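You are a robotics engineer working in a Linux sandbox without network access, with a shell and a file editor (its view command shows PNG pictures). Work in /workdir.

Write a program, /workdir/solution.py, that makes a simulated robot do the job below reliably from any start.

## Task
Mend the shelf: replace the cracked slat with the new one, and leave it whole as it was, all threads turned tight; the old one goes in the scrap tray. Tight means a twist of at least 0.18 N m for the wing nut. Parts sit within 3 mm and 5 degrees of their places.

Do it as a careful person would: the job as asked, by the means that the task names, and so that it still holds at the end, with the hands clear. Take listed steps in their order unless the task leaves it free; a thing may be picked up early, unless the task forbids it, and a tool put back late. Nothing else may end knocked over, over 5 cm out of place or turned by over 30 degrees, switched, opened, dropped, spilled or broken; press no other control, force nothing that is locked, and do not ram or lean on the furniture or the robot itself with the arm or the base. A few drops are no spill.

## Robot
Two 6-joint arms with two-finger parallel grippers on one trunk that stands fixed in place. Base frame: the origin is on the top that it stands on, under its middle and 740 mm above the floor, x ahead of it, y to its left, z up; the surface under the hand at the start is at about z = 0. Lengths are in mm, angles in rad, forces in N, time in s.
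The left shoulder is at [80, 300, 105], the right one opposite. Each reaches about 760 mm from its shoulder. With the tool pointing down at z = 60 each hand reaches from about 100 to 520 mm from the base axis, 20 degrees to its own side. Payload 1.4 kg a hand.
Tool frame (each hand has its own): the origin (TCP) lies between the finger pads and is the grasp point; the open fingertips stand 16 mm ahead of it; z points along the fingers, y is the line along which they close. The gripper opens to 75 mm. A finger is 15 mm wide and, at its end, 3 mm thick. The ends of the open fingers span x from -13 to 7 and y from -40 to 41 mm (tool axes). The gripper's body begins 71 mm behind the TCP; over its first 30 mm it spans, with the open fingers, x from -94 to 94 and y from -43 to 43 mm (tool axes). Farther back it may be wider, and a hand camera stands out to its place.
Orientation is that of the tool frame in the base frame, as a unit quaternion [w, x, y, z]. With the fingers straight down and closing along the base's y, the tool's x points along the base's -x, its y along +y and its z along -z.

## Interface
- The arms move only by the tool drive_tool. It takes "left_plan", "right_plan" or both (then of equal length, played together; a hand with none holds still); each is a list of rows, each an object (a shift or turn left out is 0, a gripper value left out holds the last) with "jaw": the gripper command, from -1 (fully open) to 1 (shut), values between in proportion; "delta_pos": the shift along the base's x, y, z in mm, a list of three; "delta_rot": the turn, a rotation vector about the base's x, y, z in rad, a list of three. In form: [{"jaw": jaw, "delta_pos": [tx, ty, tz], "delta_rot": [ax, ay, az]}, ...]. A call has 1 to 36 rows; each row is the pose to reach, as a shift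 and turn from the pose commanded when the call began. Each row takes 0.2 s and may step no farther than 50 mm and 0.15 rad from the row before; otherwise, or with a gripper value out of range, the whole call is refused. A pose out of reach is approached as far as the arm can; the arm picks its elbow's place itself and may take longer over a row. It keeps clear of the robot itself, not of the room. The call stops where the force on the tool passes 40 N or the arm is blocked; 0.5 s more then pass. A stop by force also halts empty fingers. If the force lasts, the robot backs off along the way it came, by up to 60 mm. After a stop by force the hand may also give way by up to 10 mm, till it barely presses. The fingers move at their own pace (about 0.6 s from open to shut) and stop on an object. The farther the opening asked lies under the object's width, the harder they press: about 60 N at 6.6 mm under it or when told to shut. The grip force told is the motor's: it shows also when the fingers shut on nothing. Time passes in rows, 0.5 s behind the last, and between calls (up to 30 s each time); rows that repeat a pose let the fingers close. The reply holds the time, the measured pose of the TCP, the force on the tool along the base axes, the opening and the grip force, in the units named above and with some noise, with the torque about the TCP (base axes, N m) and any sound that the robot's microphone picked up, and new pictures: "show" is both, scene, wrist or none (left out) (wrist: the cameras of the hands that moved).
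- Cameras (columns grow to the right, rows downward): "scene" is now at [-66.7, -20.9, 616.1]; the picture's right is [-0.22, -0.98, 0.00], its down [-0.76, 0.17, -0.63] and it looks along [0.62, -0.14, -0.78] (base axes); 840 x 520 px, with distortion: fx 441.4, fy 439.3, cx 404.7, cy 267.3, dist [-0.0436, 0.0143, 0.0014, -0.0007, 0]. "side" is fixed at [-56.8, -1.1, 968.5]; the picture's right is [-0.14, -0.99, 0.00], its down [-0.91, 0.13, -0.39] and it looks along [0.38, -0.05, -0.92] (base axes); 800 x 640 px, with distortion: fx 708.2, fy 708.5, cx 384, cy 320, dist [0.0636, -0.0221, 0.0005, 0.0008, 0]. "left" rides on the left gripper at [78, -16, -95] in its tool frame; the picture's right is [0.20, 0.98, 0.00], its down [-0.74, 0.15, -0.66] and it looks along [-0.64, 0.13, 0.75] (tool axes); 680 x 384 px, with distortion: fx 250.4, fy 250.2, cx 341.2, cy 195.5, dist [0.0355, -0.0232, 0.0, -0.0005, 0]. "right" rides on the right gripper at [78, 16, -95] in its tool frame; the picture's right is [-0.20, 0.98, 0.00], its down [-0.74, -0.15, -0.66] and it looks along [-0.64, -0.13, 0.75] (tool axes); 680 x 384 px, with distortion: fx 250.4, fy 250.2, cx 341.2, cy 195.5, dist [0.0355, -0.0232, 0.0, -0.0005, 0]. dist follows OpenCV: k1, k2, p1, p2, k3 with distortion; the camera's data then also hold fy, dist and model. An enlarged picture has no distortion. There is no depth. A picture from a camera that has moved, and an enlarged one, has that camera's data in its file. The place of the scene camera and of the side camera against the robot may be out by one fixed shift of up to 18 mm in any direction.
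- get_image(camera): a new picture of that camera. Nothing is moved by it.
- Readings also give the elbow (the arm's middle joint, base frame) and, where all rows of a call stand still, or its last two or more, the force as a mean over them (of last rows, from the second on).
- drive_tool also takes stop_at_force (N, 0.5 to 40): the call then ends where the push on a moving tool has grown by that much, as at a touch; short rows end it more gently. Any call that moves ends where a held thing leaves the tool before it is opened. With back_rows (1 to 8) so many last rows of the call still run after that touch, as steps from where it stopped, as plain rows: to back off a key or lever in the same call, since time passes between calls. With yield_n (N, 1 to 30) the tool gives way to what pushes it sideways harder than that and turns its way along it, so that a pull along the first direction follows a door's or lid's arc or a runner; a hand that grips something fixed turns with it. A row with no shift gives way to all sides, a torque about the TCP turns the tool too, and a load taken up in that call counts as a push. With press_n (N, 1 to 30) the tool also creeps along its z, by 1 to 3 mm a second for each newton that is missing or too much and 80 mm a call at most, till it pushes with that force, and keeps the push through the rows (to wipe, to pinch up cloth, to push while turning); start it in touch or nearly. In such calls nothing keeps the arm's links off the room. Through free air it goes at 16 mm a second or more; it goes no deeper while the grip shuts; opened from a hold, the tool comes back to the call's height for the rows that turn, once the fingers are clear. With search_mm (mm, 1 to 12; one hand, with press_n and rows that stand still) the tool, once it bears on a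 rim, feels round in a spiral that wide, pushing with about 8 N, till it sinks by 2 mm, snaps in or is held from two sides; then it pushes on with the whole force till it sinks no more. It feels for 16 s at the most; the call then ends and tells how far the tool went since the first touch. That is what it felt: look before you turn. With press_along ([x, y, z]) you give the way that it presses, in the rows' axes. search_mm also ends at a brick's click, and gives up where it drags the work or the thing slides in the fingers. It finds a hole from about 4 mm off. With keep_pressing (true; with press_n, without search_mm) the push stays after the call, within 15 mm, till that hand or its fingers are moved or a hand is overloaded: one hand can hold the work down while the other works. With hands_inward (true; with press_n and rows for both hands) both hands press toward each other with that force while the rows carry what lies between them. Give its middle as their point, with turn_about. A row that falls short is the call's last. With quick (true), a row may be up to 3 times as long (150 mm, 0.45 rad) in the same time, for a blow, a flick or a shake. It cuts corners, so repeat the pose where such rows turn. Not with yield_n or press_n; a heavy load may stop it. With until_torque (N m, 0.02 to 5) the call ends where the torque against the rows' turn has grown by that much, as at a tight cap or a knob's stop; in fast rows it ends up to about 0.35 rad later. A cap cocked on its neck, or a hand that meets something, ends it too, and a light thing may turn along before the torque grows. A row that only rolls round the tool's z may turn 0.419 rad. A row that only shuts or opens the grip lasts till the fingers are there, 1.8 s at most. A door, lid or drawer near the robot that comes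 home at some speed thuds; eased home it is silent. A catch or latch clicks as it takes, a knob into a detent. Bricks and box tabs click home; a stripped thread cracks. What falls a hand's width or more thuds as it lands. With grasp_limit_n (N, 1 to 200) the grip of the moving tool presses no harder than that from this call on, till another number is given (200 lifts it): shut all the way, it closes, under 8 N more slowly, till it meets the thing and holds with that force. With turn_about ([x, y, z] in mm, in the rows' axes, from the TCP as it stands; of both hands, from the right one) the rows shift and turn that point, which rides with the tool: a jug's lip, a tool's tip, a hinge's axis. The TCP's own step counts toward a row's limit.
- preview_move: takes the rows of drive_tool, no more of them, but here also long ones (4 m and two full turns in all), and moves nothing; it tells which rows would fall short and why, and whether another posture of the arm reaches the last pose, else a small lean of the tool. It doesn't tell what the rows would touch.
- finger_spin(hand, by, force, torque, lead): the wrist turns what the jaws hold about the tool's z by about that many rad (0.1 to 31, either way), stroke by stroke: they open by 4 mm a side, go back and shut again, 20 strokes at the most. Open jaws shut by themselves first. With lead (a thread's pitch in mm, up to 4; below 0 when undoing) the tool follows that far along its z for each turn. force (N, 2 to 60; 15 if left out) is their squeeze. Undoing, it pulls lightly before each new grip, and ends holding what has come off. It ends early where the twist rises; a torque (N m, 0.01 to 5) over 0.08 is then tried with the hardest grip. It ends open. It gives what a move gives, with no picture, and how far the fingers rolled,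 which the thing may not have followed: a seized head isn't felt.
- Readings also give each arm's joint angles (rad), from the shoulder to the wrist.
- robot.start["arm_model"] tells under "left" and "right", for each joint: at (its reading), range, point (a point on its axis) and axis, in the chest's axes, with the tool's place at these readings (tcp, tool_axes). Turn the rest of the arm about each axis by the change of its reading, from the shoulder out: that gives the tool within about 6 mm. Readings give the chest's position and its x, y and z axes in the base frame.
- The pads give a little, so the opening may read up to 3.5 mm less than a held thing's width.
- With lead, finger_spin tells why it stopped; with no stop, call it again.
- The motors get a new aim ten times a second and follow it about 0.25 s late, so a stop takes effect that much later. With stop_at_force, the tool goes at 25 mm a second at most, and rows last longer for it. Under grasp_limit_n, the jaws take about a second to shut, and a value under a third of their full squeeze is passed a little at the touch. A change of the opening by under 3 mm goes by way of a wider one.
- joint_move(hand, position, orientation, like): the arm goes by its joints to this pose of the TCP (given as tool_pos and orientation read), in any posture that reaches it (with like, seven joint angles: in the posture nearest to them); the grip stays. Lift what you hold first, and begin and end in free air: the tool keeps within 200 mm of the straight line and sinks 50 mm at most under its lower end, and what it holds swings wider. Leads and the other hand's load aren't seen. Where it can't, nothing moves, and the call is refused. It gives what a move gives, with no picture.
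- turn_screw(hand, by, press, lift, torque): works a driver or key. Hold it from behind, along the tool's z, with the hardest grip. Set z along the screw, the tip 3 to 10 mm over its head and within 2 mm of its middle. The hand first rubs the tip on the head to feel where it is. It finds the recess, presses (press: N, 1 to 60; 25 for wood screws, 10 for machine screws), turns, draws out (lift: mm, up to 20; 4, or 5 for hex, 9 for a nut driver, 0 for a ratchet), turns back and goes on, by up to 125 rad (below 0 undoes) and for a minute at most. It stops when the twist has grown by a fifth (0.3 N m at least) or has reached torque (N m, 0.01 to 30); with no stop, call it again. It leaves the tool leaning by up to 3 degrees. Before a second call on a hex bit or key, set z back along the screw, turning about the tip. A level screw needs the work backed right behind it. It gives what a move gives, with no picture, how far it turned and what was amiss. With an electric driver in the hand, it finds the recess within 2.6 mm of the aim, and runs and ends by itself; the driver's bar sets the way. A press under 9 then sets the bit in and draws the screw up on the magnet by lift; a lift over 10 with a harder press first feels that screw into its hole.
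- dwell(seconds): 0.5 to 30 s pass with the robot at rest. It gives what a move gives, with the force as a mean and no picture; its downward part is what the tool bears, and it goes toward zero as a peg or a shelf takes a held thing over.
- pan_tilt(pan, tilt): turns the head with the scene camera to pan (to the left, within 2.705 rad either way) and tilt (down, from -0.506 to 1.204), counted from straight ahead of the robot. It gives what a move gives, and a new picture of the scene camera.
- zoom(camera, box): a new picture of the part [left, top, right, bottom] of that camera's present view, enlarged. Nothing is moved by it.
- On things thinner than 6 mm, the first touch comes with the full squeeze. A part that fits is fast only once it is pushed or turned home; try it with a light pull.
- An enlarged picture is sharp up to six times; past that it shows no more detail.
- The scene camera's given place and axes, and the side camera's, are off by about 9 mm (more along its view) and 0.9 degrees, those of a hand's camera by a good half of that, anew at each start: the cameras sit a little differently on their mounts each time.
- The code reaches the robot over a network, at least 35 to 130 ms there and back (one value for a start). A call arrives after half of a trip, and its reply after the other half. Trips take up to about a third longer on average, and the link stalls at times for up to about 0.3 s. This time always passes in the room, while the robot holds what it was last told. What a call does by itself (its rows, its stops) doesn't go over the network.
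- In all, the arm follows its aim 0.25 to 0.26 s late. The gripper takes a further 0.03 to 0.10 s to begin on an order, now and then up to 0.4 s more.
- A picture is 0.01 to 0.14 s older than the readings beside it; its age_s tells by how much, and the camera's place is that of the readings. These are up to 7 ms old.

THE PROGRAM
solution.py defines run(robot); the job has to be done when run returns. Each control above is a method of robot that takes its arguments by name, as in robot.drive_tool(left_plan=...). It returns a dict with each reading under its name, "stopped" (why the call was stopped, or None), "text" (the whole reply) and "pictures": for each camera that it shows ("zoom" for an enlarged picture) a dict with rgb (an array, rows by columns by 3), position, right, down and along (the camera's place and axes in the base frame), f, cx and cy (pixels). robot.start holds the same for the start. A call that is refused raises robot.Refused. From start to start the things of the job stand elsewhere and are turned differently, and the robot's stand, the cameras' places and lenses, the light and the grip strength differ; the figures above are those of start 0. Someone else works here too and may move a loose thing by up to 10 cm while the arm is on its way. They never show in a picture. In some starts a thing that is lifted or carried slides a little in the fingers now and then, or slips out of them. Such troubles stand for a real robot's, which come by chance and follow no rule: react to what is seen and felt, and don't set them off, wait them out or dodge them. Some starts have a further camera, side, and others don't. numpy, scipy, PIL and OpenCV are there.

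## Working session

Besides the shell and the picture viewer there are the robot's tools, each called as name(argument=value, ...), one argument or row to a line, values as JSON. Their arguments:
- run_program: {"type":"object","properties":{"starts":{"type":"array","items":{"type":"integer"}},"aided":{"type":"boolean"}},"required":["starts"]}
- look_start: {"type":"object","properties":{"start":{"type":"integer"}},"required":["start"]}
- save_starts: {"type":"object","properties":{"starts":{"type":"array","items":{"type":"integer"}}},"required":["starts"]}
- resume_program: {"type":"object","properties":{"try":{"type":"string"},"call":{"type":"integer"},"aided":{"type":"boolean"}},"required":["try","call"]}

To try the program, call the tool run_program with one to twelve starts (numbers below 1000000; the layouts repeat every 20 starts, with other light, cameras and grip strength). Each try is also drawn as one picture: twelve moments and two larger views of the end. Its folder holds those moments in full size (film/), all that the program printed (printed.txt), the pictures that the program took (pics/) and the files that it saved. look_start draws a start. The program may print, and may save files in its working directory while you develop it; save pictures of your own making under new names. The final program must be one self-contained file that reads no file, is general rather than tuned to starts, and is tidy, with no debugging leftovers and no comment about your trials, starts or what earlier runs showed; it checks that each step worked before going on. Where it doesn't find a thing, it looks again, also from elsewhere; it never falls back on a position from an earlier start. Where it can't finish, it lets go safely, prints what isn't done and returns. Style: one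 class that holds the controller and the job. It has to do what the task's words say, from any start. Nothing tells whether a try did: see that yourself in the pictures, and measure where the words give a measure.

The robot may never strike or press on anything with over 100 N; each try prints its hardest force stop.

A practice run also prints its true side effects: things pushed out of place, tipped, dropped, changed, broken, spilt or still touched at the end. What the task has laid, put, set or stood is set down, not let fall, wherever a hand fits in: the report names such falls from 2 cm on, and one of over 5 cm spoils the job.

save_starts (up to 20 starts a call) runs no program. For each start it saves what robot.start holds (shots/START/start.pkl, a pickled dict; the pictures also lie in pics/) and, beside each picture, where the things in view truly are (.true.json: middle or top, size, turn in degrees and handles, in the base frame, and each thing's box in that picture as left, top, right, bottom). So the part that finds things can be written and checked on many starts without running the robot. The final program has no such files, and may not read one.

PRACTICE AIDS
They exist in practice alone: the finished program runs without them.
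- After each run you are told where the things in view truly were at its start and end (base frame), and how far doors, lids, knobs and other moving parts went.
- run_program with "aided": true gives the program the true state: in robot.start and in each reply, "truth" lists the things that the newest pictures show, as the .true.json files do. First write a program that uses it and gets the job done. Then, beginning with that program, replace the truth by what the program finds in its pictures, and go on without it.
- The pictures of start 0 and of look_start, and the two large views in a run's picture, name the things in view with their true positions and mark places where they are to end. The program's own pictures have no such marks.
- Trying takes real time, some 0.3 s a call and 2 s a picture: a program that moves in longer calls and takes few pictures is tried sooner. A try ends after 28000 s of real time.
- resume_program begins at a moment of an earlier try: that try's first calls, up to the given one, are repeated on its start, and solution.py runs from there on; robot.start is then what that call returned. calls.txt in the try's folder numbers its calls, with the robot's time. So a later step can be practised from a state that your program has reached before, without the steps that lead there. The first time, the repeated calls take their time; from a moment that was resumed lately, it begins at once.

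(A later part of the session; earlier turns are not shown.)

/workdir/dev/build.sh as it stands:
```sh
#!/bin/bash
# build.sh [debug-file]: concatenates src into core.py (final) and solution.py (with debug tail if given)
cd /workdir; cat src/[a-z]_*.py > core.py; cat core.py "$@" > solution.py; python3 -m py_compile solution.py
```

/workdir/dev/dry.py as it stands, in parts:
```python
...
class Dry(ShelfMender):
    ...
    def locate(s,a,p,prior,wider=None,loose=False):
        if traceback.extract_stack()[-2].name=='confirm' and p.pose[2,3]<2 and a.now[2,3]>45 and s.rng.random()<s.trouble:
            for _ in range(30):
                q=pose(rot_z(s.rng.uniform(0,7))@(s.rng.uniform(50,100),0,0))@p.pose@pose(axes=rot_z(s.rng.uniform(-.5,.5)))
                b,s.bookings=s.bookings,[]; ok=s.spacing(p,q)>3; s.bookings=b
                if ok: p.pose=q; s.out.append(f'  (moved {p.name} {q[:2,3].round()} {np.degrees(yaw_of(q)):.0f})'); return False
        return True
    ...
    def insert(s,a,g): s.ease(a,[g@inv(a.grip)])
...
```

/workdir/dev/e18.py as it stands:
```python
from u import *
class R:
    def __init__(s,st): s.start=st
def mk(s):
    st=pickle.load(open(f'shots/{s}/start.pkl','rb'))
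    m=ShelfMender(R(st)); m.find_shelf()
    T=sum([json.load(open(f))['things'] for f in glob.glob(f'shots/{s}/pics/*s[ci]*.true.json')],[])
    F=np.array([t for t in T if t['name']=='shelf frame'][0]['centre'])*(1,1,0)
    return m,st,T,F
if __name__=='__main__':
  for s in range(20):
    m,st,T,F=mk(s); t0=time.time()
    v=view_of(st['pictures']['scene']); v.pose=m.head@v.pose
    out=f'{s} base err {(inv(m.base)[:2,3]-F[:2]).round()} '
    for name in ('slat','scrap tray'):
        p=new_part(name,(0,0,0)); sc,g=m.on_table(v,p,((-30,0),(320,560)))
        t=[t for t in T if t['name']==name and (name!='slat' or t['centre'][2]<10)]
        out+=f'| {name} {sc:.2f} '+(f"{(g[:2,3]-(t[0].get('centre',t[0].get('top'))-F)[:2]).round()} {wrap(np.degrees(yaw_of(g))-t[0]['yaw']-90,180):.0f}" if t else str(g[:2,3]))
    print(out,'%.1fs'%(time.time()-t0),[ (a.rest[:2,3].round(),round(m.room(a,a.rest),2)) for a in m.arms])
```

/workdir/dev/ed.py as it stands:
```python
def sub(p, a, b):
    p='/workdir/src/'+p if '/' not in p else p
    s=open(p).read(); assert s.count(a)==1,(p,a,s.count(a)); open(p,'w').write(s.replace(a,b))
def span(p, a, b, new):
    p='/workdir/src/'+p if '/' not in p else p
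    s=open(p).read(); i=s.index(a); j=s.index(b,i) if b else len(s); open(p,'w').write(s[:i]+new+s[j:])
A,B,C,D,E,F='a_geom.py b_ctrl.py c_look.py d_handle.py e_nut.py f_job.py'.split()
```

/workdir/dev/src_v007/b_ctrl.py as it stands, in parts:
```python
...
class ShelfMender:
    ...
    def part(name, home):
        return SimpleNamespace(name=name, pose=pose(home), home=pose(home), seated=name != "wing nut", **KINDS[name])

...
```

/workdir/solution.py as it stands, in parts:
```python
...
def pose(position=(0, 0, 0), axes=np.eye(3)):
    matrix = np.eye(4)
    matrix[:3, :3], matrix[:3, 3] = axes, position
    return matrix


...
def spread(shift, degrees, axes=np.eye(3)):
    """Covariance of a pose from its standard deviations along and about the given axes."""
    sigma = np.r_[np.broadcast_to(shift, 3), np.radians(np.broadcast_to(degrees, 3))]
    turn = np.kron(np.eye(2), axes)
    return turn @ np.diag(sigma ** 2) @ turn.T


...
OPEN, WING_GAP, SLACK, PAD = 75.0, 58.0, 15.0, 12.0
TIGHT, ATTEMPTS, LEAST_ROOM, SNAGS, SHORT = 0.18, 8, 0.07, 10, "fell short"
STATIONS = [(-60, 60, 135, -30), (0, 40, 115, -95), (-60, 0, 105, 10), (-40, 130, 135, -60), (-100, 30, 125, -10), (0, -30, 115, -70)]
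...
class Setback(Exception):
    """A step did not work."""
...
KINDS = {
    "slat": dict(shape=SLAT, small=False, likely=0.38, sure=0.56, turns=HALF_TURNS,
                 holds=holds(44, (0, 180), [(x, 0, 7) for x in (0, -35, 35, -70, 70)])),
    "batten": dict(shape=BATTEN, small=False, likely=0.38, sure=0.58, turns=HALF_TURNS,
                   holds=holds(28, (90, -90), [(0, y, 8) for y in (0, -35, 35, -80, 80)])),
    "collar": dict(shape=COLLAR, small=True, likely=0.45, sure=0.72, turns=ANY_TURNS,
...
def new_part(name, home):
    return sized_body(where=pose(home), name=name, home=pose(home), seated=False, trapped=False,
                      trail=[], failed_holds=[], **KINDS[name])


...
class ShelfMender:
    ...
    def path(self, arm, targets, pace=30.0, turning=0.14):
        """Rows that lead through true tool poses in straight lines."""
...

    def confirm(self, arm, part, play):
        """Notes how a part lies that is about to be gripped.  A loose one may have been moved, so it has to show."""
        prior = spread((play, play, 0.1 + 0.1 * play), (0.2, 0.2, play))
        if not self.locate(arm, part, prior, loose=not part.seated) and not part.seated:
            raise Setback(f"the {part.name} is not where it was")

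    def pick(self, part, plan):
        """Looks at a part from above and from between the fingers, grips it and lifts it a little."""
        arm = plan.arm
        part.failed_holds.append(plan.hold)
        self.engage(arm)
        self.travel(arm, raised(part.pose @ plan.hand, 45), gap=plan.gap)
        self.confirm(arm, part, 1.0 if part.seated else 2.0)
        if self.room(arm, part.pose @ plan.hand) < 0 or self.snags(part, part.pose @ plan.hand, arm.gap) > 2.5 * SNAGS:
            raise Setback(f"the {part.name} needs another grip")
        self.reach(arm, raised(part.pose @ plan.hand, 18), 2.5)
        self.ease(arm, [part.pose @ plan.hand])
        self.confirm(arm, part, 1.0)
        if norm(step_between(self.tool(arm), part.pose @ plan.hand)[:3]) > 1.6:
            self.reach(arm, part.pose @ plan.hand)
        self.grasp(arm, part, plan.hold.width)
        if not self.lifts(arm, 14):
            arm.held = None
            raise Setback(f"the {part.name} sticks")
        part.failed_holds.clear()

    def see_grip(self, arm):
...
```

View /workdir/dev/t.png

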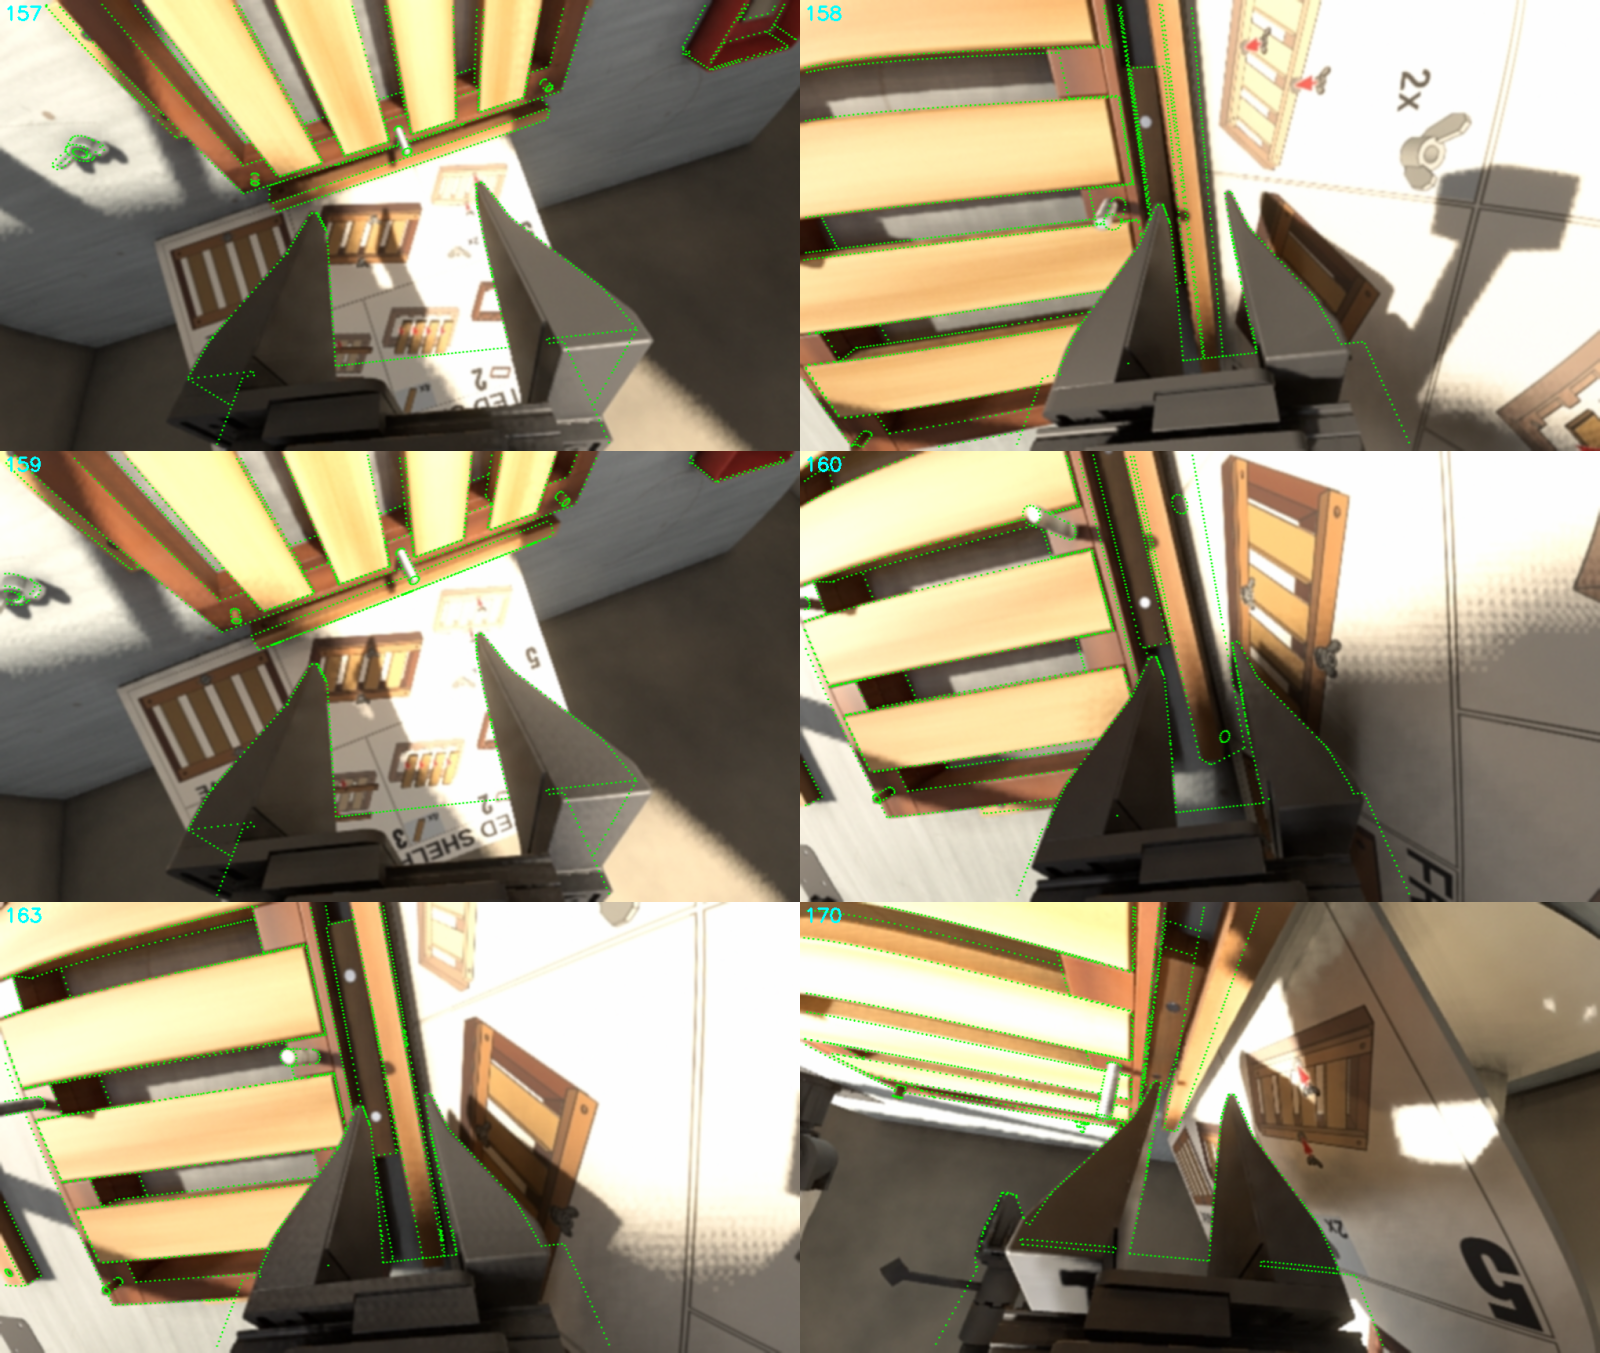

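```bash
cd /workdir && for s in 152 157; do n=$(grep DROP runs/023_start$s/log.txt | cut -d' ' -f1); echo == $s; dev/L 023_start$s $n 600 | grep -v 'on_table\|> empty\|> search\|> pick' | cut -c1-160 | head -42; done
```

```text
== 152
472 1183s     fit v145 batten True 0.74/93 0.72/93 0.72/90 [100.3 2.1 80.1 y-0.0 t0.4] true [101.   2.  78.] y0 t1
472 1183s   < carry None [100.3 2.1 80.1 y-0.0 t0.4] true [101.   2.  78.] y0 t1 gap 27.6 F [7.7 3.7 2.7] Tz -0.04
472 1183s  !! DROP batten 5.578620662359696 [100.3 2.1 80.1 y-0.0 t0.4] true [101.   2.  78.] y0 t1
479 1202s     choose v146 batten False 0.44/9 0.43/24 0.39/11 guess [-201.9 -88.8 -0.0 y-0.6 t0.0] [100.3 2.1 80.1 y-0.0 t0.4] true [150.   1.   0.] y-3 t47
481 1210s     choose v147 batten True 0.76/26 0.75/26 0.40/18 guess [-201.9 -88.8 -0.0 y-0.6 t0.0] [24.7 9.2 77.2 y81.1 t89.1] true [150.   1.   0.] y-3 t47
483 1218s     choose v148 batten False 0.82/41 0.73/28 0.44/37 guess [24.7 9.2 72.8 y81.1 t89.1] [100.3 2.1 80.1 y-0.0 t0.4] true [150.   1.   0.] y-3 t47
486 1229s     choose v149 batten False 0.71/40 0.69/41 0.63/26 guess [24.7 9.2 72.8 y81.1 t89.1] [100.3 2.1 80.1 y-0.0 t0.4] true [150.   1.   0.] y-3 t47
488 1237s     choose v150 batten False 0.97/29 0.59/30 0.53/52 guess [24.7 9.2 72.8 y81.1 t89.1] [100.3 2.1 80.1 y-0.0 t0.4] true [150.   1.   0.] y-3 t47
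490 1248s     choose v151 batten False 0.42/35 0.25/30 0.21/18 guess [-201.9 -88.8 -0.0 y-0.6 t0.0] [100.3 2.1 80.1 y-0.0 t0.4] true [150.   1.   0.] y-3 t47
493 1258s     choose v152 batten False 0.67/26 0.60/23 0.55/33 guess [100.3 2.1 32.0 y-0.0 t0.0] [100.3 2.1 80.1 y-0.0 t0.4] true [150.   1.   0.] y-3 t47
495 1266s     choose v153 batten False 0.55/37 0.41/44 0.34/27 guess [100.3 2.1 32.0 y-0.0 t0.0] [100.3 2.1 80.1 y-0.0 t0.4] true [150.   1.   0.] y-3 t47
497 1274s     choose v154 batten False 0.53/28 0.49/47 0.44/32 guess [100.3 2.1 32.0 y-0.0 t0.0] [100.3 2.1 80.1 y-0.0 t0.4] true [150.   1.   0.] y-3 t47
503 1298s     choose v155 batten False 0.48/44 0.36/64 0.35/31 guess [146.0 -4.0 12.3 y-6.0 t18.8] [100.3 2.1 80.1 y-0.0 t0.4] true [150.   1.   0.] y-3 t47
505 1306s     choose v156 batten False 0.56/51 0.52/63 0.42/62 guess [146.0 -4.0 12.3 y-6.0 t18.8] [100.3 2.1 80.1 y-0.0 t0.4] true [150.   1.   0.] y-3 t47
507 1314s     choose v157 batten False 0.45/37 0.45/46 0.38/40 guess [146.0 -4.0 12.3 y-6.0 t18.8] [100.3 2.1 80.1 y-0.0 t0.4] true [150.   1.   0.] y-3 t47
512 1335s     look v158 l x1.0 False 0.00/0 0.00/0 [ 0. -0. -0.  0.  0.  0.]
512 1335s     choose v158 batten False 0.16/12 0.12/8 0.10/8 guess [34.0 448.0 17.5 y-90.0 t6.7] [100.3 2.1 80.1 y-0.0 t0.4] true [150.   1.   0.] y-3 t47
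514 1345s     choose v159 batten False 0.45/30 0.45/30 0.39/34 guess [34.0 448.0 17.5 y-90.0 t6.7] [100.3 2.1 80.1 y-0.0 t0.4] true [150.   1.   0.] y-3 t47
516 1352s     look v160 l x1.0 False 0.00/0 0.00/0 [ 0.3 -0.3 -0.3  0.2  0.  -0. ]
516 1352s     choose v160 batten False 0.45/52 0.41/51 0.41/51 guess [34.0 448.0 17.5 y-90.0 t6.7] [100.3 2.1 80.1 y-0.0 t0.4] true [150.   1.   0.] y-3 t47
520 1364s     choose v161 batten False 0.79/38 0.71/32 0.55/29 guess [30.0 0.0 32.0 y0.0 t0.0] [100.3 2.1 80.1 y-0.0 t0.4] true [150.   1.   0.] y-3 t47
522 1372s     choose v162 batten False 0.70/44 0.48/33 0.45/29 guess [30.0 0.0 32.0 y0.0 t0.0] [100.3 2.1 80.1 y-0.0 t0.4] true [150.   1.   0.] y-3 t47
524 1380s     choose v163 batten False 0.31/14 0.28/18 guess [22.0 4.0 0.0 y84.0 t0.0] [100.3 2.1 80.1 y-0.0 t0.4] true [150.   1.   0.] y-3 t47
524 1380s     choose v163 batten False 0.55/38 0.41/31 0.36/61 guess [30.0 0.0 32.0 y0.0 t0.0] [100.3 2.1 80.1 y-0.0 t0.4] true [150.   1.   0.] y-3 t47
528 1397s     choose v164 batten False 0.91/69 0.57/29 0.32/39 guess [30.0 170.0 29.8 y0.0 t11.4] [100.3 2.1 80.1 y-0.0 t0.4] true [150.   1.   0.] y-3 t47
530 1404s     choose v165 batten False 0.72/21 0.45/22 0.30/26 guess [30.0 170.0 29.8 y0.0 t11.4] [100.3 2.1 80.1 y-0.0 t0.4] true [150.   1.   0.] y-3 t47
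533 1414s     choose v166 batten False 0.44/19 0.30/21 0.28/19 guess [30.0 170.0 29.8 y0.0 t11.4] [100.3 2.1 80.1 y-0.0 t0.4] true [150.   1.   0.] y-3 t47
536 1427s     choose v167 batten False 0.47/25 0.41/28 0.29/61 guess [30.0 -170.0 29.8 y0.0 t11.5] [100.3 2.1 80.1 y-0.0 t0.4] true [150.   1.   0.] y-3 t47
538 1434s     choose v168 batten False 0.44/27 0.41/28 0.26/19 guess [30.0 -170.0 29.8 y0.0 t11.5] [100.3 2.1 80.1 y-0.0 t0.4] true [150.   1.   0.] y-3 t47
540 1444s     choose v169 batten False 0.37/23 0.27/18 0.21/16 guess [30.0 -170.0 29.8 y0.0 t11.5] [100.3 2.1 80.1 y-0.0 t0.4] true [150.   1.   0.] y-3 t47
542 1452s     choose v170 batten False 0.25/23 0.18/13 0.17/13 guess [-160.0 0.0 -0.0 y0.0 t0.0] [100.3 2.1 80.1 y-0.0 t0.4] true [150.   1.   0.] y-3 t47
544 1458s     choose v171 batten False 0.42/10 0.34/17 0.34/24 guess [-160.0 0.0 -0.0 y0.0 t0.0] [100.3 2.1 80.1 y-0.0 t0.4] true [150.   1.   0.] y-3 t47
546 1465s     choose v172 batten False 0.11/7 0.09/6 guess [52.0 68.0 0.0 y84.0 t0.0] [100.3 2.1 80.1 y-0.0 t0.4] true [150.   1.   0.] y-3 t47
546 1465s     choose v172 batten False 0.32/62 0.26/50 0.24/71 guess [-160.0 0.0 -0.0 y0.0 t0.0] [100.3 2.1 80.1 y-0.0 t0.4] true [150.   1.   0.] y-3 t47
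550 1482s     choose v173 batten False 0.41/31 0.14/14 0.11/13 guess [-160.0 170.0 4.4 y0.0 t23.0] [100.3 2.1 80.1 y-0.0 t0.4] true [150.   1.   0.] y-3 t47
553 1493s     choose v174 batten False 0.18/16 0.17/34 0.14/16 guess [-160.0 170.0 4.4 y0.0 t23.0] [100.3 2.1 80.1 y-0.0 t0.4] true [150.   1.   0.] y-3 t47
555 1501s     choose v175 batten False 0.29/11 0.20/29 0.20/6 guess [-160.0 170.0 4.4 y0.0 t23.0] [100.3 2.1 80.1 y-0.0 t0.4] true [150.   1.   0.] y-3 t47
558 1514s     choose v176 batten False 0.50/25 0.16/7 0.09/13 guess [-160.0 -170.0 -0.0 y0.0 t0.0] [100.3 2.1 80.1 y-0.0 t0.4] true [150.   1.   0.] y-3 t47
560 1522s     choose v177 batten False 0.00/0 0.00/0 guess [64.0 6.0 0.0 y84.0 t0.0] [100.3 2.1 80.1 y-0.0 t0.4] true [150.   1.   0.] y-3 t47
560 1522s     choose v177 batten False 0.40/18 0.33/18 0.20/22 guess [-160.0 -170.0 -0.0 y0.0 t0.0] [100.3 2.1 80.1 y-0.0 t0.4] true [150.   1.   0.] y-3 t47
563 1532s     choose v178 batten False 0.44/30 0.44/43 0.32/19 guess [-160.0 -170.0 -0.0 y0.0 t0.0] [100.3 2.1 80.1 y-0.0 t0.4] true [150.   1.   0.] y-3 t47
566 1544s     look v179 l x1.0 False 0.31/150 0.30/152 [ 0.3 -0.2  0.1 -0.  -0.   0.1]
== 157
463 1143s     fit v138 batten True 0.83/83 [101.6 3.0 82.0 y-0.0 t2.8] true [101.   2.  77.] y0 t3
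463 1143s   < carry None [101.6 3.0 82.0 y-0.0 t2.8] true [101.   2.  77.] y0 t3 gap 27.4 F [3.3 1.1 0.2] Tz -0.05
463 1143s  !! DROP batten 5.275816895767064 [101.6 3.0 82.0 y-0.0 t2.8] true [101.   2.  77.] y0 t3
470 1161s     choose v139 batten False 0.69/42 0.60/34 0.43/22 guess [-191.6 -4.2 -0.0 y-0.2 t0.0] [101.6 3.0 82.0 y-0.0 t2.8] true [159.   5.   0.] y-4 t47
472 1168s     choose v140 batten False 1.00/82 0.42/18 0.35/13 guess [-191.6 -4.2 -0.0 y-0.2 t0.0] [101.6 3.0 82.0 y-0.0 t2.8] true [159.   5.   0.] y-4 t47
474 1175s     choose v141 batten False 1.00/132 0.97/85 0.19/43 guess [-191.6 -4.2 -0.0 y-0.2 t0.0] [101.6 3.0 82.0 y-0.0 t2.8] true [159.   5.   0.] y-4 t47
476 1185s     choose v142 batten False 0.61/56 0.58/127 0.58/125 guess [101.6 3.0 55.9 y-0.0 t35.2] [101.6 3.0 82.0 y-0.0 t2.8] true [159.   5.   0.] y-4 t47
478 1194s     choose v143 batten True 0.78/66 0.76/65 0.70/75 guess [101.6 3.0 55.9 y-0.0 t35.2] [137.2 -76.0 26.5 y-5.5 t92.0] true [159.   5.   0.] y-4 t47
480 1203s     choose v144 batten True 0.72/46 0.71/142 0.69/140 guess [137.2 -76.0 20.8 y-5.5 t92.0] [157.9 5.4 9.6 y-4.3 t23.1] true [159.   5.   0.] y-4 t47
482 1210s     choose v145 batten True 0.68/61 0.62/115 0.58/60 guess [157.9 5.4 13.9 y-4.3 t16.4] [153.6 5.6 14.7 y-1.4 t27.1] true [159.   5.   0.] y-4 t47
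486 1230s     fit v146 batten True 0.74/53 0.71/56 0.70/55 [159.5 11.7 12.9 y-3.1 t27.0] true [159.   5.   0.] y-4 t47
488 1237s    < reach None [-0.3 -0.3 -0.4  0.   0.1 -0.1]
489 1241s    < ease None [ 1.4 -1.1  5.1 -0.3 -0.7 -0. ] gap 42.7 F [-0.4 -0.3  0. ] Tz 0.04
490 1241s     fit v147 batten False 0.53/56 0.41/42 0.40/58 [159.5 11.7 12.9 y-3.1 t27.0] true [159.   5.   0.] y-4 t47
490 1241s   !! SETBACK in pick the batten is not where it was (gap 42.7)
495 1257s     choose v148 batten False 0.64/26 0.59/60 0.58/59 guess [159.5 11.7 12.9 y-3.1 t15.2] [159.5 11.7 12.9 y-3.1 t27.0] true [159.   5.   0.] y-4 t47
498 1271s     choose v149 batten True 0.72/90 0.70/88 0.67/86 guess [159.5 11.7 12.9 y-3.1 t15.2] [158.2 11.4 15.0 y-4.2 t17.3] true [159.   5.   0.] y-4 t47
503 1294s     fit v150 batten True 0.57/43 0.78/59 [160.1 2.0 12.8 y-4.0 t17.3] true [159.   5.   0.] y-4 t47
506 1303s    < reach None [-0.1 -0.5 -1.2  0.   0.  -0.1]
507 1307s    < ease None [-2.1  2.4  7.8  0.6 -0.2  0.3] gap 42.7 F [-0.3  0.4  1.8] Tz -0.01
508 1307s     fit v151 batten True 0.38/34 0.71/67 [158.9 0.9 10.3 y-4.2 t17.1] true [159.   5.   0.] y-4 t46
511 1316s    < reach None [-0.3  1.6  1.1  0.4 -0.1  0.1]
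512 1317s    !! SETBACK in grasp the fingers missed the batten (gap 0.0)
516 1327s     choose v152 batten True 0.99/136 0.96/94 0.87/81 guess [158.9 0.9 14.3 y-4.2 t16.8] [165.0 -4.6 14.4 y-0.6 t15.7] true [165.   5.   0.] y0 t0
518 1335s     fit v153 batten True 0.40/37 0.60/59 [163.4 -15.5 13.8 y-0.9 t15.6] true [165.   5.   0.] y0 t0
519 1340s    < reach None [-0.7 -0.2 -1.4 -0.2  0.1  0.2]
520 1343s    < ease None [ 0.7  1.2  5.8  0.  -0.6  0.2] gap 34.7 F [ 0.9 -0.7  0.4] Tz 0.05
521 1343s     fit v154 batten True 0.48/57 0.47/50 0.46/54 [163.2 -27.2 14.2 y-0.6 t15.6] true [165.   5.   0.] y0 t0
522 1347s    < reach None [-0.8  0.4 -0.6 -0.1  0.1  0. ]
523 1349s    !! SETBACK in grasp the fingers missed the batten (gap 0.0)
528 1365s     choose v155 batten True 0.89/130 0.78/103 0.72/58 guess [163.2 -27.2 13.2 y-0.6 t34.4] [163.2 7.0 14.9 y1.1 t31.9] true [165.   5.   0.] y0 t0
532 1386s     fit v156 batten True 0.46/42 0.53/50 [162.1 7.1 14.8 y1.3 t32.0] true [165.   5.   0.] y0 t0
533 1389s    < reach None [-0.4  0.  -1.  -0.1  0.   0.1]
534 1392s    < ease None [ 0.8 -1.7  4.  -0.2 -0.4  0.1] gap 42.6 F [ 3.3 -2.   1. ] Tz -0.04
535 1392s     fit v157 batten True 0.46/54 0.44/49 0.43/49 [160.3 6.7 14.7 y1.0 t32.0] true [165.   5.   0.] y0 t0
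536 1396s    < reach None [ 0.2 -1.2  0.1  0.   0.  -0.1]
537 1398s    !! SETBACK in grasp the fingers missed the batten (gap 0.0)
541 1407s     choose v158 batten True 0.89/106 0.88/105 0.86/95 guess [160.3 6.7 9.7 y1.0 t31.3] [165.2 13.6 12.4 y0.0 t26.3] true [165.   5.   0.] y0 t0
543 1414s     fit v159 batten True 0.52/48 0.50/51 0.48/44 [165.3 12.4 12.5 y-0.4 t26.3] true [165.   5.   0.] y0 t0
544 1419s    < reach None [ 0.9 -1.1  0.5 -0.1 -0.1 -0.1]
545 1423s    < ease None [-0.5  0.6 -1.9  0.3  0.4 -0.1] gap 42.6 F [ 0.8  1.  -0.1] Tz -0.02
546 1423s     fit v160 batten False 0.36/45 0.25/16 0.24/15 [165.3 12.4 12.5 y-0.4 t26.3] true [165.   5.   0.] y0 t0
```

```bash
cd /workdir && for s in 163; do n=$(grep DROP runs/023_start$s/log.txt | cut -d' ' -f1); echo == $s; dev/L 023_start$s $n 600 | grep -v 'on_table\|> empty\|> search\|> pick' | cut -c1-160 | head -48; done; grep -B8 -A3 'force on\|force stop\|passed 40' runs/023_start161/log.txt | cut -c1-200 | head -30; grep -l 'leant on' runs/023*/log.txt
```

```text
== 163
448 1125s     fit v132 batten True 0.94/126 [105.2 1.3 83.6 y-0.2 t0.1] true [106.   1.  83.] y0 t0
448 1125s   < carry None [105.2 1.3 83.6 y-0.2 t0.1] true [106.   1.  83.] y0 t0 gap 27.5 F [-6.6 -2.8 -1.8] Tz 0.00
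448 1125s  !! DROP batten 8.02388186258906 [105.2 1.3 83.6 y-0.2 t0.1] true [106.   1.  83.] y0 t0
454 1143s     choose v133 batten False 1.00/44 0.73/59 0.68/61 guess [-189.5 0.2 -0.0 y0.0 t0.0] [105.2 1.3 83.6 y-0.2 t0.1] true [138.   1.   0.] y2 t150
456 1150s     choose v134 batten False 0.97/34 0.84/35 0.41/16 guess [-189.5 0.2 -0.0 y0.0 t0.0] [105.2 1.3 83.6 y-0.2 t0.1] true [138.   1.   0.] y2 t150
458 1157s     choose v135 batten False 1.00/69 0.91/81 0.25/41 guess [-189.5 0.2 -0.0 y0.0 t0.0] [105.2 1.3 83.6 y-0.2 t0.1] true [138.   1.   0.] y2 t150
460 1166s     choose v136 batten True 0.83/41 0.83/41 0.82/39 guess [105.2 1.3 56.4 y-0.2 t34.4] [135.6 0.6 10.9 y2.8 t29.7] true [138.   1.   0.] y2 t150
460 1166s   > plan_rescue batten
463 1181s     fit v137 batten True 0.88/106 [135.1 0.1 10.9 y2.6 t29.7] true [138.   1.   0.] y2 t150
466 1189s    < reach None [-0.8 -0.7 -0.4 -0.2  0.1 -0.1]
467 1192s    < ease None [ 0.1  0.1 10.4  0.3 -0.8  0. ] gap 42.4 F [0.2 0.7 2.7] Tz -0.24
468 1192s     fit v138 batten True 0.68/64 0.71/69 [137.3 0.6 10.8 y2.5 t29.7] true [141.   2.   0.] y3 t143
471 1201s    < reach None [-2.   0.4  6.2  0.1  0.3 -0.1]
472 1203s    < grasp None [137.3 0.6 10.8 y2.5 t29.7] true [152.   4.   0.] y3 t122 gap 15.7 F [-2.3  0.1  4. ] Tz -0.02
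473 1206s     < ease None [  1.7   1.3 -13.3   0.3  -0.3   0.7][156.0 2.8 16.0 y1.6 t92.0] true [154.   5.   0.] y3 t122 gap 15.7 F [-7.2 -1.5 -0.1] Tz 0.05
474 1209s     < ease None [ 1.6  1.7 -0.   1.4 -0.4  0.6][155.9 3.5 15.4 y0.4 t92.1] true [154.   5.   0.] y3 t122 gap 15.7 F [-0.9 -1.   4.5] Tz -0.10
474 1209s    < lifts False [155.9 3.5 15.4 y0.4 t92.1] true [154.   5.   0.] y3 t122 gap 15.7 F [-0.9 -1.   4.5] Tz -0.10
475 1214s     < ease None [  2.8  -1.6 -21.2  -0.6  -0.2   0.5][158.7 1.8 22.2 y1.6 t92.2] true [156.   5.   4.] y4 t122 gap 15.7 F [-5.2 -1.3 -2. ] Tz 0.05
476 1218s     < ease None [ 0.6 -0.9  0.5  1.4  0.5  0.1][156.3 3.1 15.9 y-1.0 t91.7] true [154.   5.   0.] y3 t121 gap 15.7 F [7.  0.6 6.4] Tz -0.21
476 1218s    < lifts False [156.3 3.1 15.9 y-1.0 t91.7] true [154.   5.   0.] y3 t121 gap 15.7 F [7.  0.6 6.4] Tz -0.21
476 1218s   !! SETBACK in pick the batten sticks (gap 15.7)
481 1233s     choose v139 batten True 0.76/135 0.76/134 0.75/129 guess [158.7 1.8 34.6 y1.6 t92.2] [134.1 3.9 19.1 y8.7 t9.7] true [151.   5.   0.] y2 t180
481 1233s   > plan_rescue batten
484 1254s     fit v140 batten False 0.17/19 0.49/45 [134.1 3.9 19.1 y8.7 t9.7] true [151.   5.   0.] y2 t180
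484 1254s   !! SETBACK in pick the batten is not where it was (gap 43.0)
488 1266s     choose v141 batten True 0.76/114 0.72/41 0.72/41 guess [134.1 3.9 22.9 y8.7 t23.0] [142.5 6.0 8.9 y4.5 t3.8] true [151.   5.   0.] y2 t180
491 1280s     fit v142 batten False 0.01/3 0.46/48 [142.5 6.0 8.9 y4.5 t3.8] true [151.   5.   0.] y2 t180
491 1280s   !! SETBACK in pick the batten is not where it was (gap 43.1)
496 1296s     choose v143 batten True 0.80/51 0.80/53 0.77/118 guess [142.5 6.0 8.6 y4.5 t25.9] [142.7 6.5 9.0 y4.5 t4.6] true [151.   5.   0.] y2 t180
499 1311s     fit v144 batten False 0.02/8 0.49/51 [142.7 6.5 9.0 y4.5 t4.6] true [151.   5.   0.] y2 t180
499 1311s   !! SETBACK in pick the batten is not where it was (gap 43.0)
504 1328s     choose v145 batten True 1.00/131 1.00/130 0.88/77 guess [142.7 6.5 8.7 y4.5 t25.8] [150.7 7.3 3.9 y2.1 t0.9] true [151.   5.   0.] y2 t180
507 1344s     fit v146 batten False 0.36/67 0.44/86 [150.7 7.3 3.9 y2.1 t0.9] true [151.   5.   0.] y2 t180
507 1344s   !! SETBACK in pick the batten is not where it was (gap 33.9)
512 1361s     choose v147 batten True 0.99/133 0.99/133 0.99/133 guess [150.7 7.3 4.9 y2.1 t3.8] [150.7 6.4 3.1 y2.1 t0.4] true [151.   5.   0.] y2 t180
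515 1377s     fit v148 batten True 0.49/63 0.56/84 [152.0 4.8 3.0 y2.0 t0.3] true [151.   5.   0.] y2 t180
518 1386s    < reach None [ 0.4 -0.1 -1.5  0.2  0.   0. ]
519 1390s    < ease None [ 0.2  0.1  3.1 -0.2 -0.2 -0. ] gap 33.6 F [-1.   0.3 -0.5] Tz 0.04
520 1390s     fit v149 batten False 0.36/73 0.42/90 [152.0 4.8 3.0 y2.0 t0.3] true [151.   5.   0.] y2 t180
520 1390s   !! SETBACK in pick the batten is not where it was (gap 33.6)
525 1405s     choose v150 batten True 0.85/124 0.83/126 0.76/104 guess [152.0 4.8 5.6 y2.0 t4.4] [151.8 4.0 1.7 y2.0 t0.7] true [151.   5.   0.] y2 t180
525 1405s   > plan_rescue batten
525 1405s   !! SETBACK in plan_rescue the batten lies where it cannot be gripped (gap 75.2)

243 659s    look v64 r x2.2 True 0.82/354 [-0.6  0.3 -0.3 -0.   0.   0. ]
243 659s    nut v64 True 0.97/101 [93.8 -0.3 60.8 y113.9 t0.1] true [94.  1. 60.] y115 t0
245 662s    look v65 r x2.2 True 0.83/363 [ 0.2 -0.3  0.2  0.  -0.  -0.1]
245 662s    nut v65 True 0.94/95 [93.8 -0.2 60.8 y113.9 t0.1] true [94.  1. 60.] y115 t0
247 665s    look v66 r x2.2 True 0.83/360 [ 0.2  0.   0.  -0.  -0.   0. ]
247 665s    nut v66 True 0.95/95 [93.8 -0.2 60.8 y113.9 t0.1] true [94.  1. 60.] y115 t0
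248 668s   < grasp None [93.8 -0.2 60.8 y113.9 t0.1] true [94.  1. 60.] y115 t0 gap 14.7 F [-5.1 -3.9  0.8] Tz -0.02
249 671s   < twist None 113 [93.3 -0.0 61.6 y-133.1 t1.2] true [94.  1. 61.] y227 t0 gap 14.7 F [ 0.   1.7 -0.5] Tz -0.11
250 671s    !! drive_tool stopped in row 6 (right hand): the force on the tool passed its limit at 40 N (the readings are from after the stop); the commanded pose is now the measured one []
250 673s    < ease stopped in row 6 (right hand): the force on the tool passed its limit at 40 N (the readings are from after the stop); the commanded pose is now the measured one [-0.5  1.3 -9.2 -0.5
251 675s    < ease None [-0.   0.4  0.2 -0.  -0.   1.1][93.2 0.3 61.8 y-132.0 t1.2] true [94.  1. 61.] y228 t0 gap 14.7 F [7.2 6.4 3.9] Tz -0.06
251 675s   < lifts False [93.2 0.3 61.8 y-132.0 t1.2] true [94.  1. 61.] y228 t0 gap 14.7 F [7.2 6.4 3.9] Tz -0.06
254 683s    look v67 r x2.2 True 0.79/394 [ 0.4 -0.4  0.2 -0.  -0.   0.1]
```

```bash
cd /workdir && cat > dev/p24.py <<'EOF'
import sys; sys.path.insert(0,'dev')
from ed import *
sub(B,'0.18, 8, 0.07, 10, "fell short"','0.18, 12, 0.07, 10, "fell short"')
sub(B,"trail=[], failed_holds=[], **KINDS[name])","trail=[], failed_holds=[], missed_at=np.inf, **KINDS[name])")
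span(D,"    def confirm(","    def pick(",'''    def confirm(self, arm, part, play):
        """Notes how a part lies that is about to be gripped.

        A loose one may have been moved, so it has to show, unless a search has found it just where it was missed.
        """
        prior = spread((play, play, 0.1 + 0.1 * play), (0.2, 0.2, play))
        shown = self.locate(arm, part, prior, loose=not part.seated)
        if not (shown or part.seated or norm(part.pose[:2, 3] - part.missed_at) < 15):
            part.missed_at = part.pose[:2, 3]
            raise Setback(f"the {part.name} is not where it was")

''')
sub(D,"        part.failed_holds.clear()\n","        part.failed_holds, part.missed_at = [], np.inf\n")
EOF
python3 dev/p24.py && dev/build.sh && (timeout 400 python3 dev/dry.py 0.25 22 26 41 45 > dev/o1.txt 2>&1 & timeout 400 python3 dev/dry.py 0.25 30 35 44 48 > dev/o2.txt 2>&1; wait); cut -c1-200 dev/o1.txt dev/o2.txt; python3 -m pyflakes solution.py 2>&1 | head; grep -n 'print(\|open(\|pickle\|truth' solution.py; wc solution.py
```

```text
== 22 33s The shelf is mended.
== 26 25s The shelf is mended.
== 41 24s The shelf is mended.
== 45 41s
   (moved collar [-225. -183.] -23)
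 Stopped: the collar lies where it cannot be gripped.  Not done: putting back the battens and collars; tightening the wing nuts; taking the hands clear.
== 30 27s The shelf is mended.
== 35 26s
   (moved batten [-209.   63.] 2)
 Stopped: the batten lies where it cannot be gripped.  Not done: putting back the battens and collars; tightening the wing nuts; taking the hands clear.
== 44 31s The shelf is mended.
== 48 29s The shelf is mended.
python3.13: No module named pyflakes
1447:                    print(f"While freeing the hand: {setback}.")
1461:            print(f"Looking again: {setback}.")
1583:                print(f"Looking again: {setback}.")
1758:                print(f"Starting again: {setback}.")
1787:                    print(f"Stopped: {reason}.  Not done: {'; '.join(name for name, _ in steps[done:])}.")
1789:                print(f"Opening the shelf: {reason}.")
1791:        return print("The shelf is mended.")
1798:            print(f"The hands are not clear: {reason}.")
 1802 11984 98034 solution.py
```

```bash
cd /workdir && cp solution.py dev/final_v024.py && cp -r src dev/src_v024
```

```text
(no output)
```

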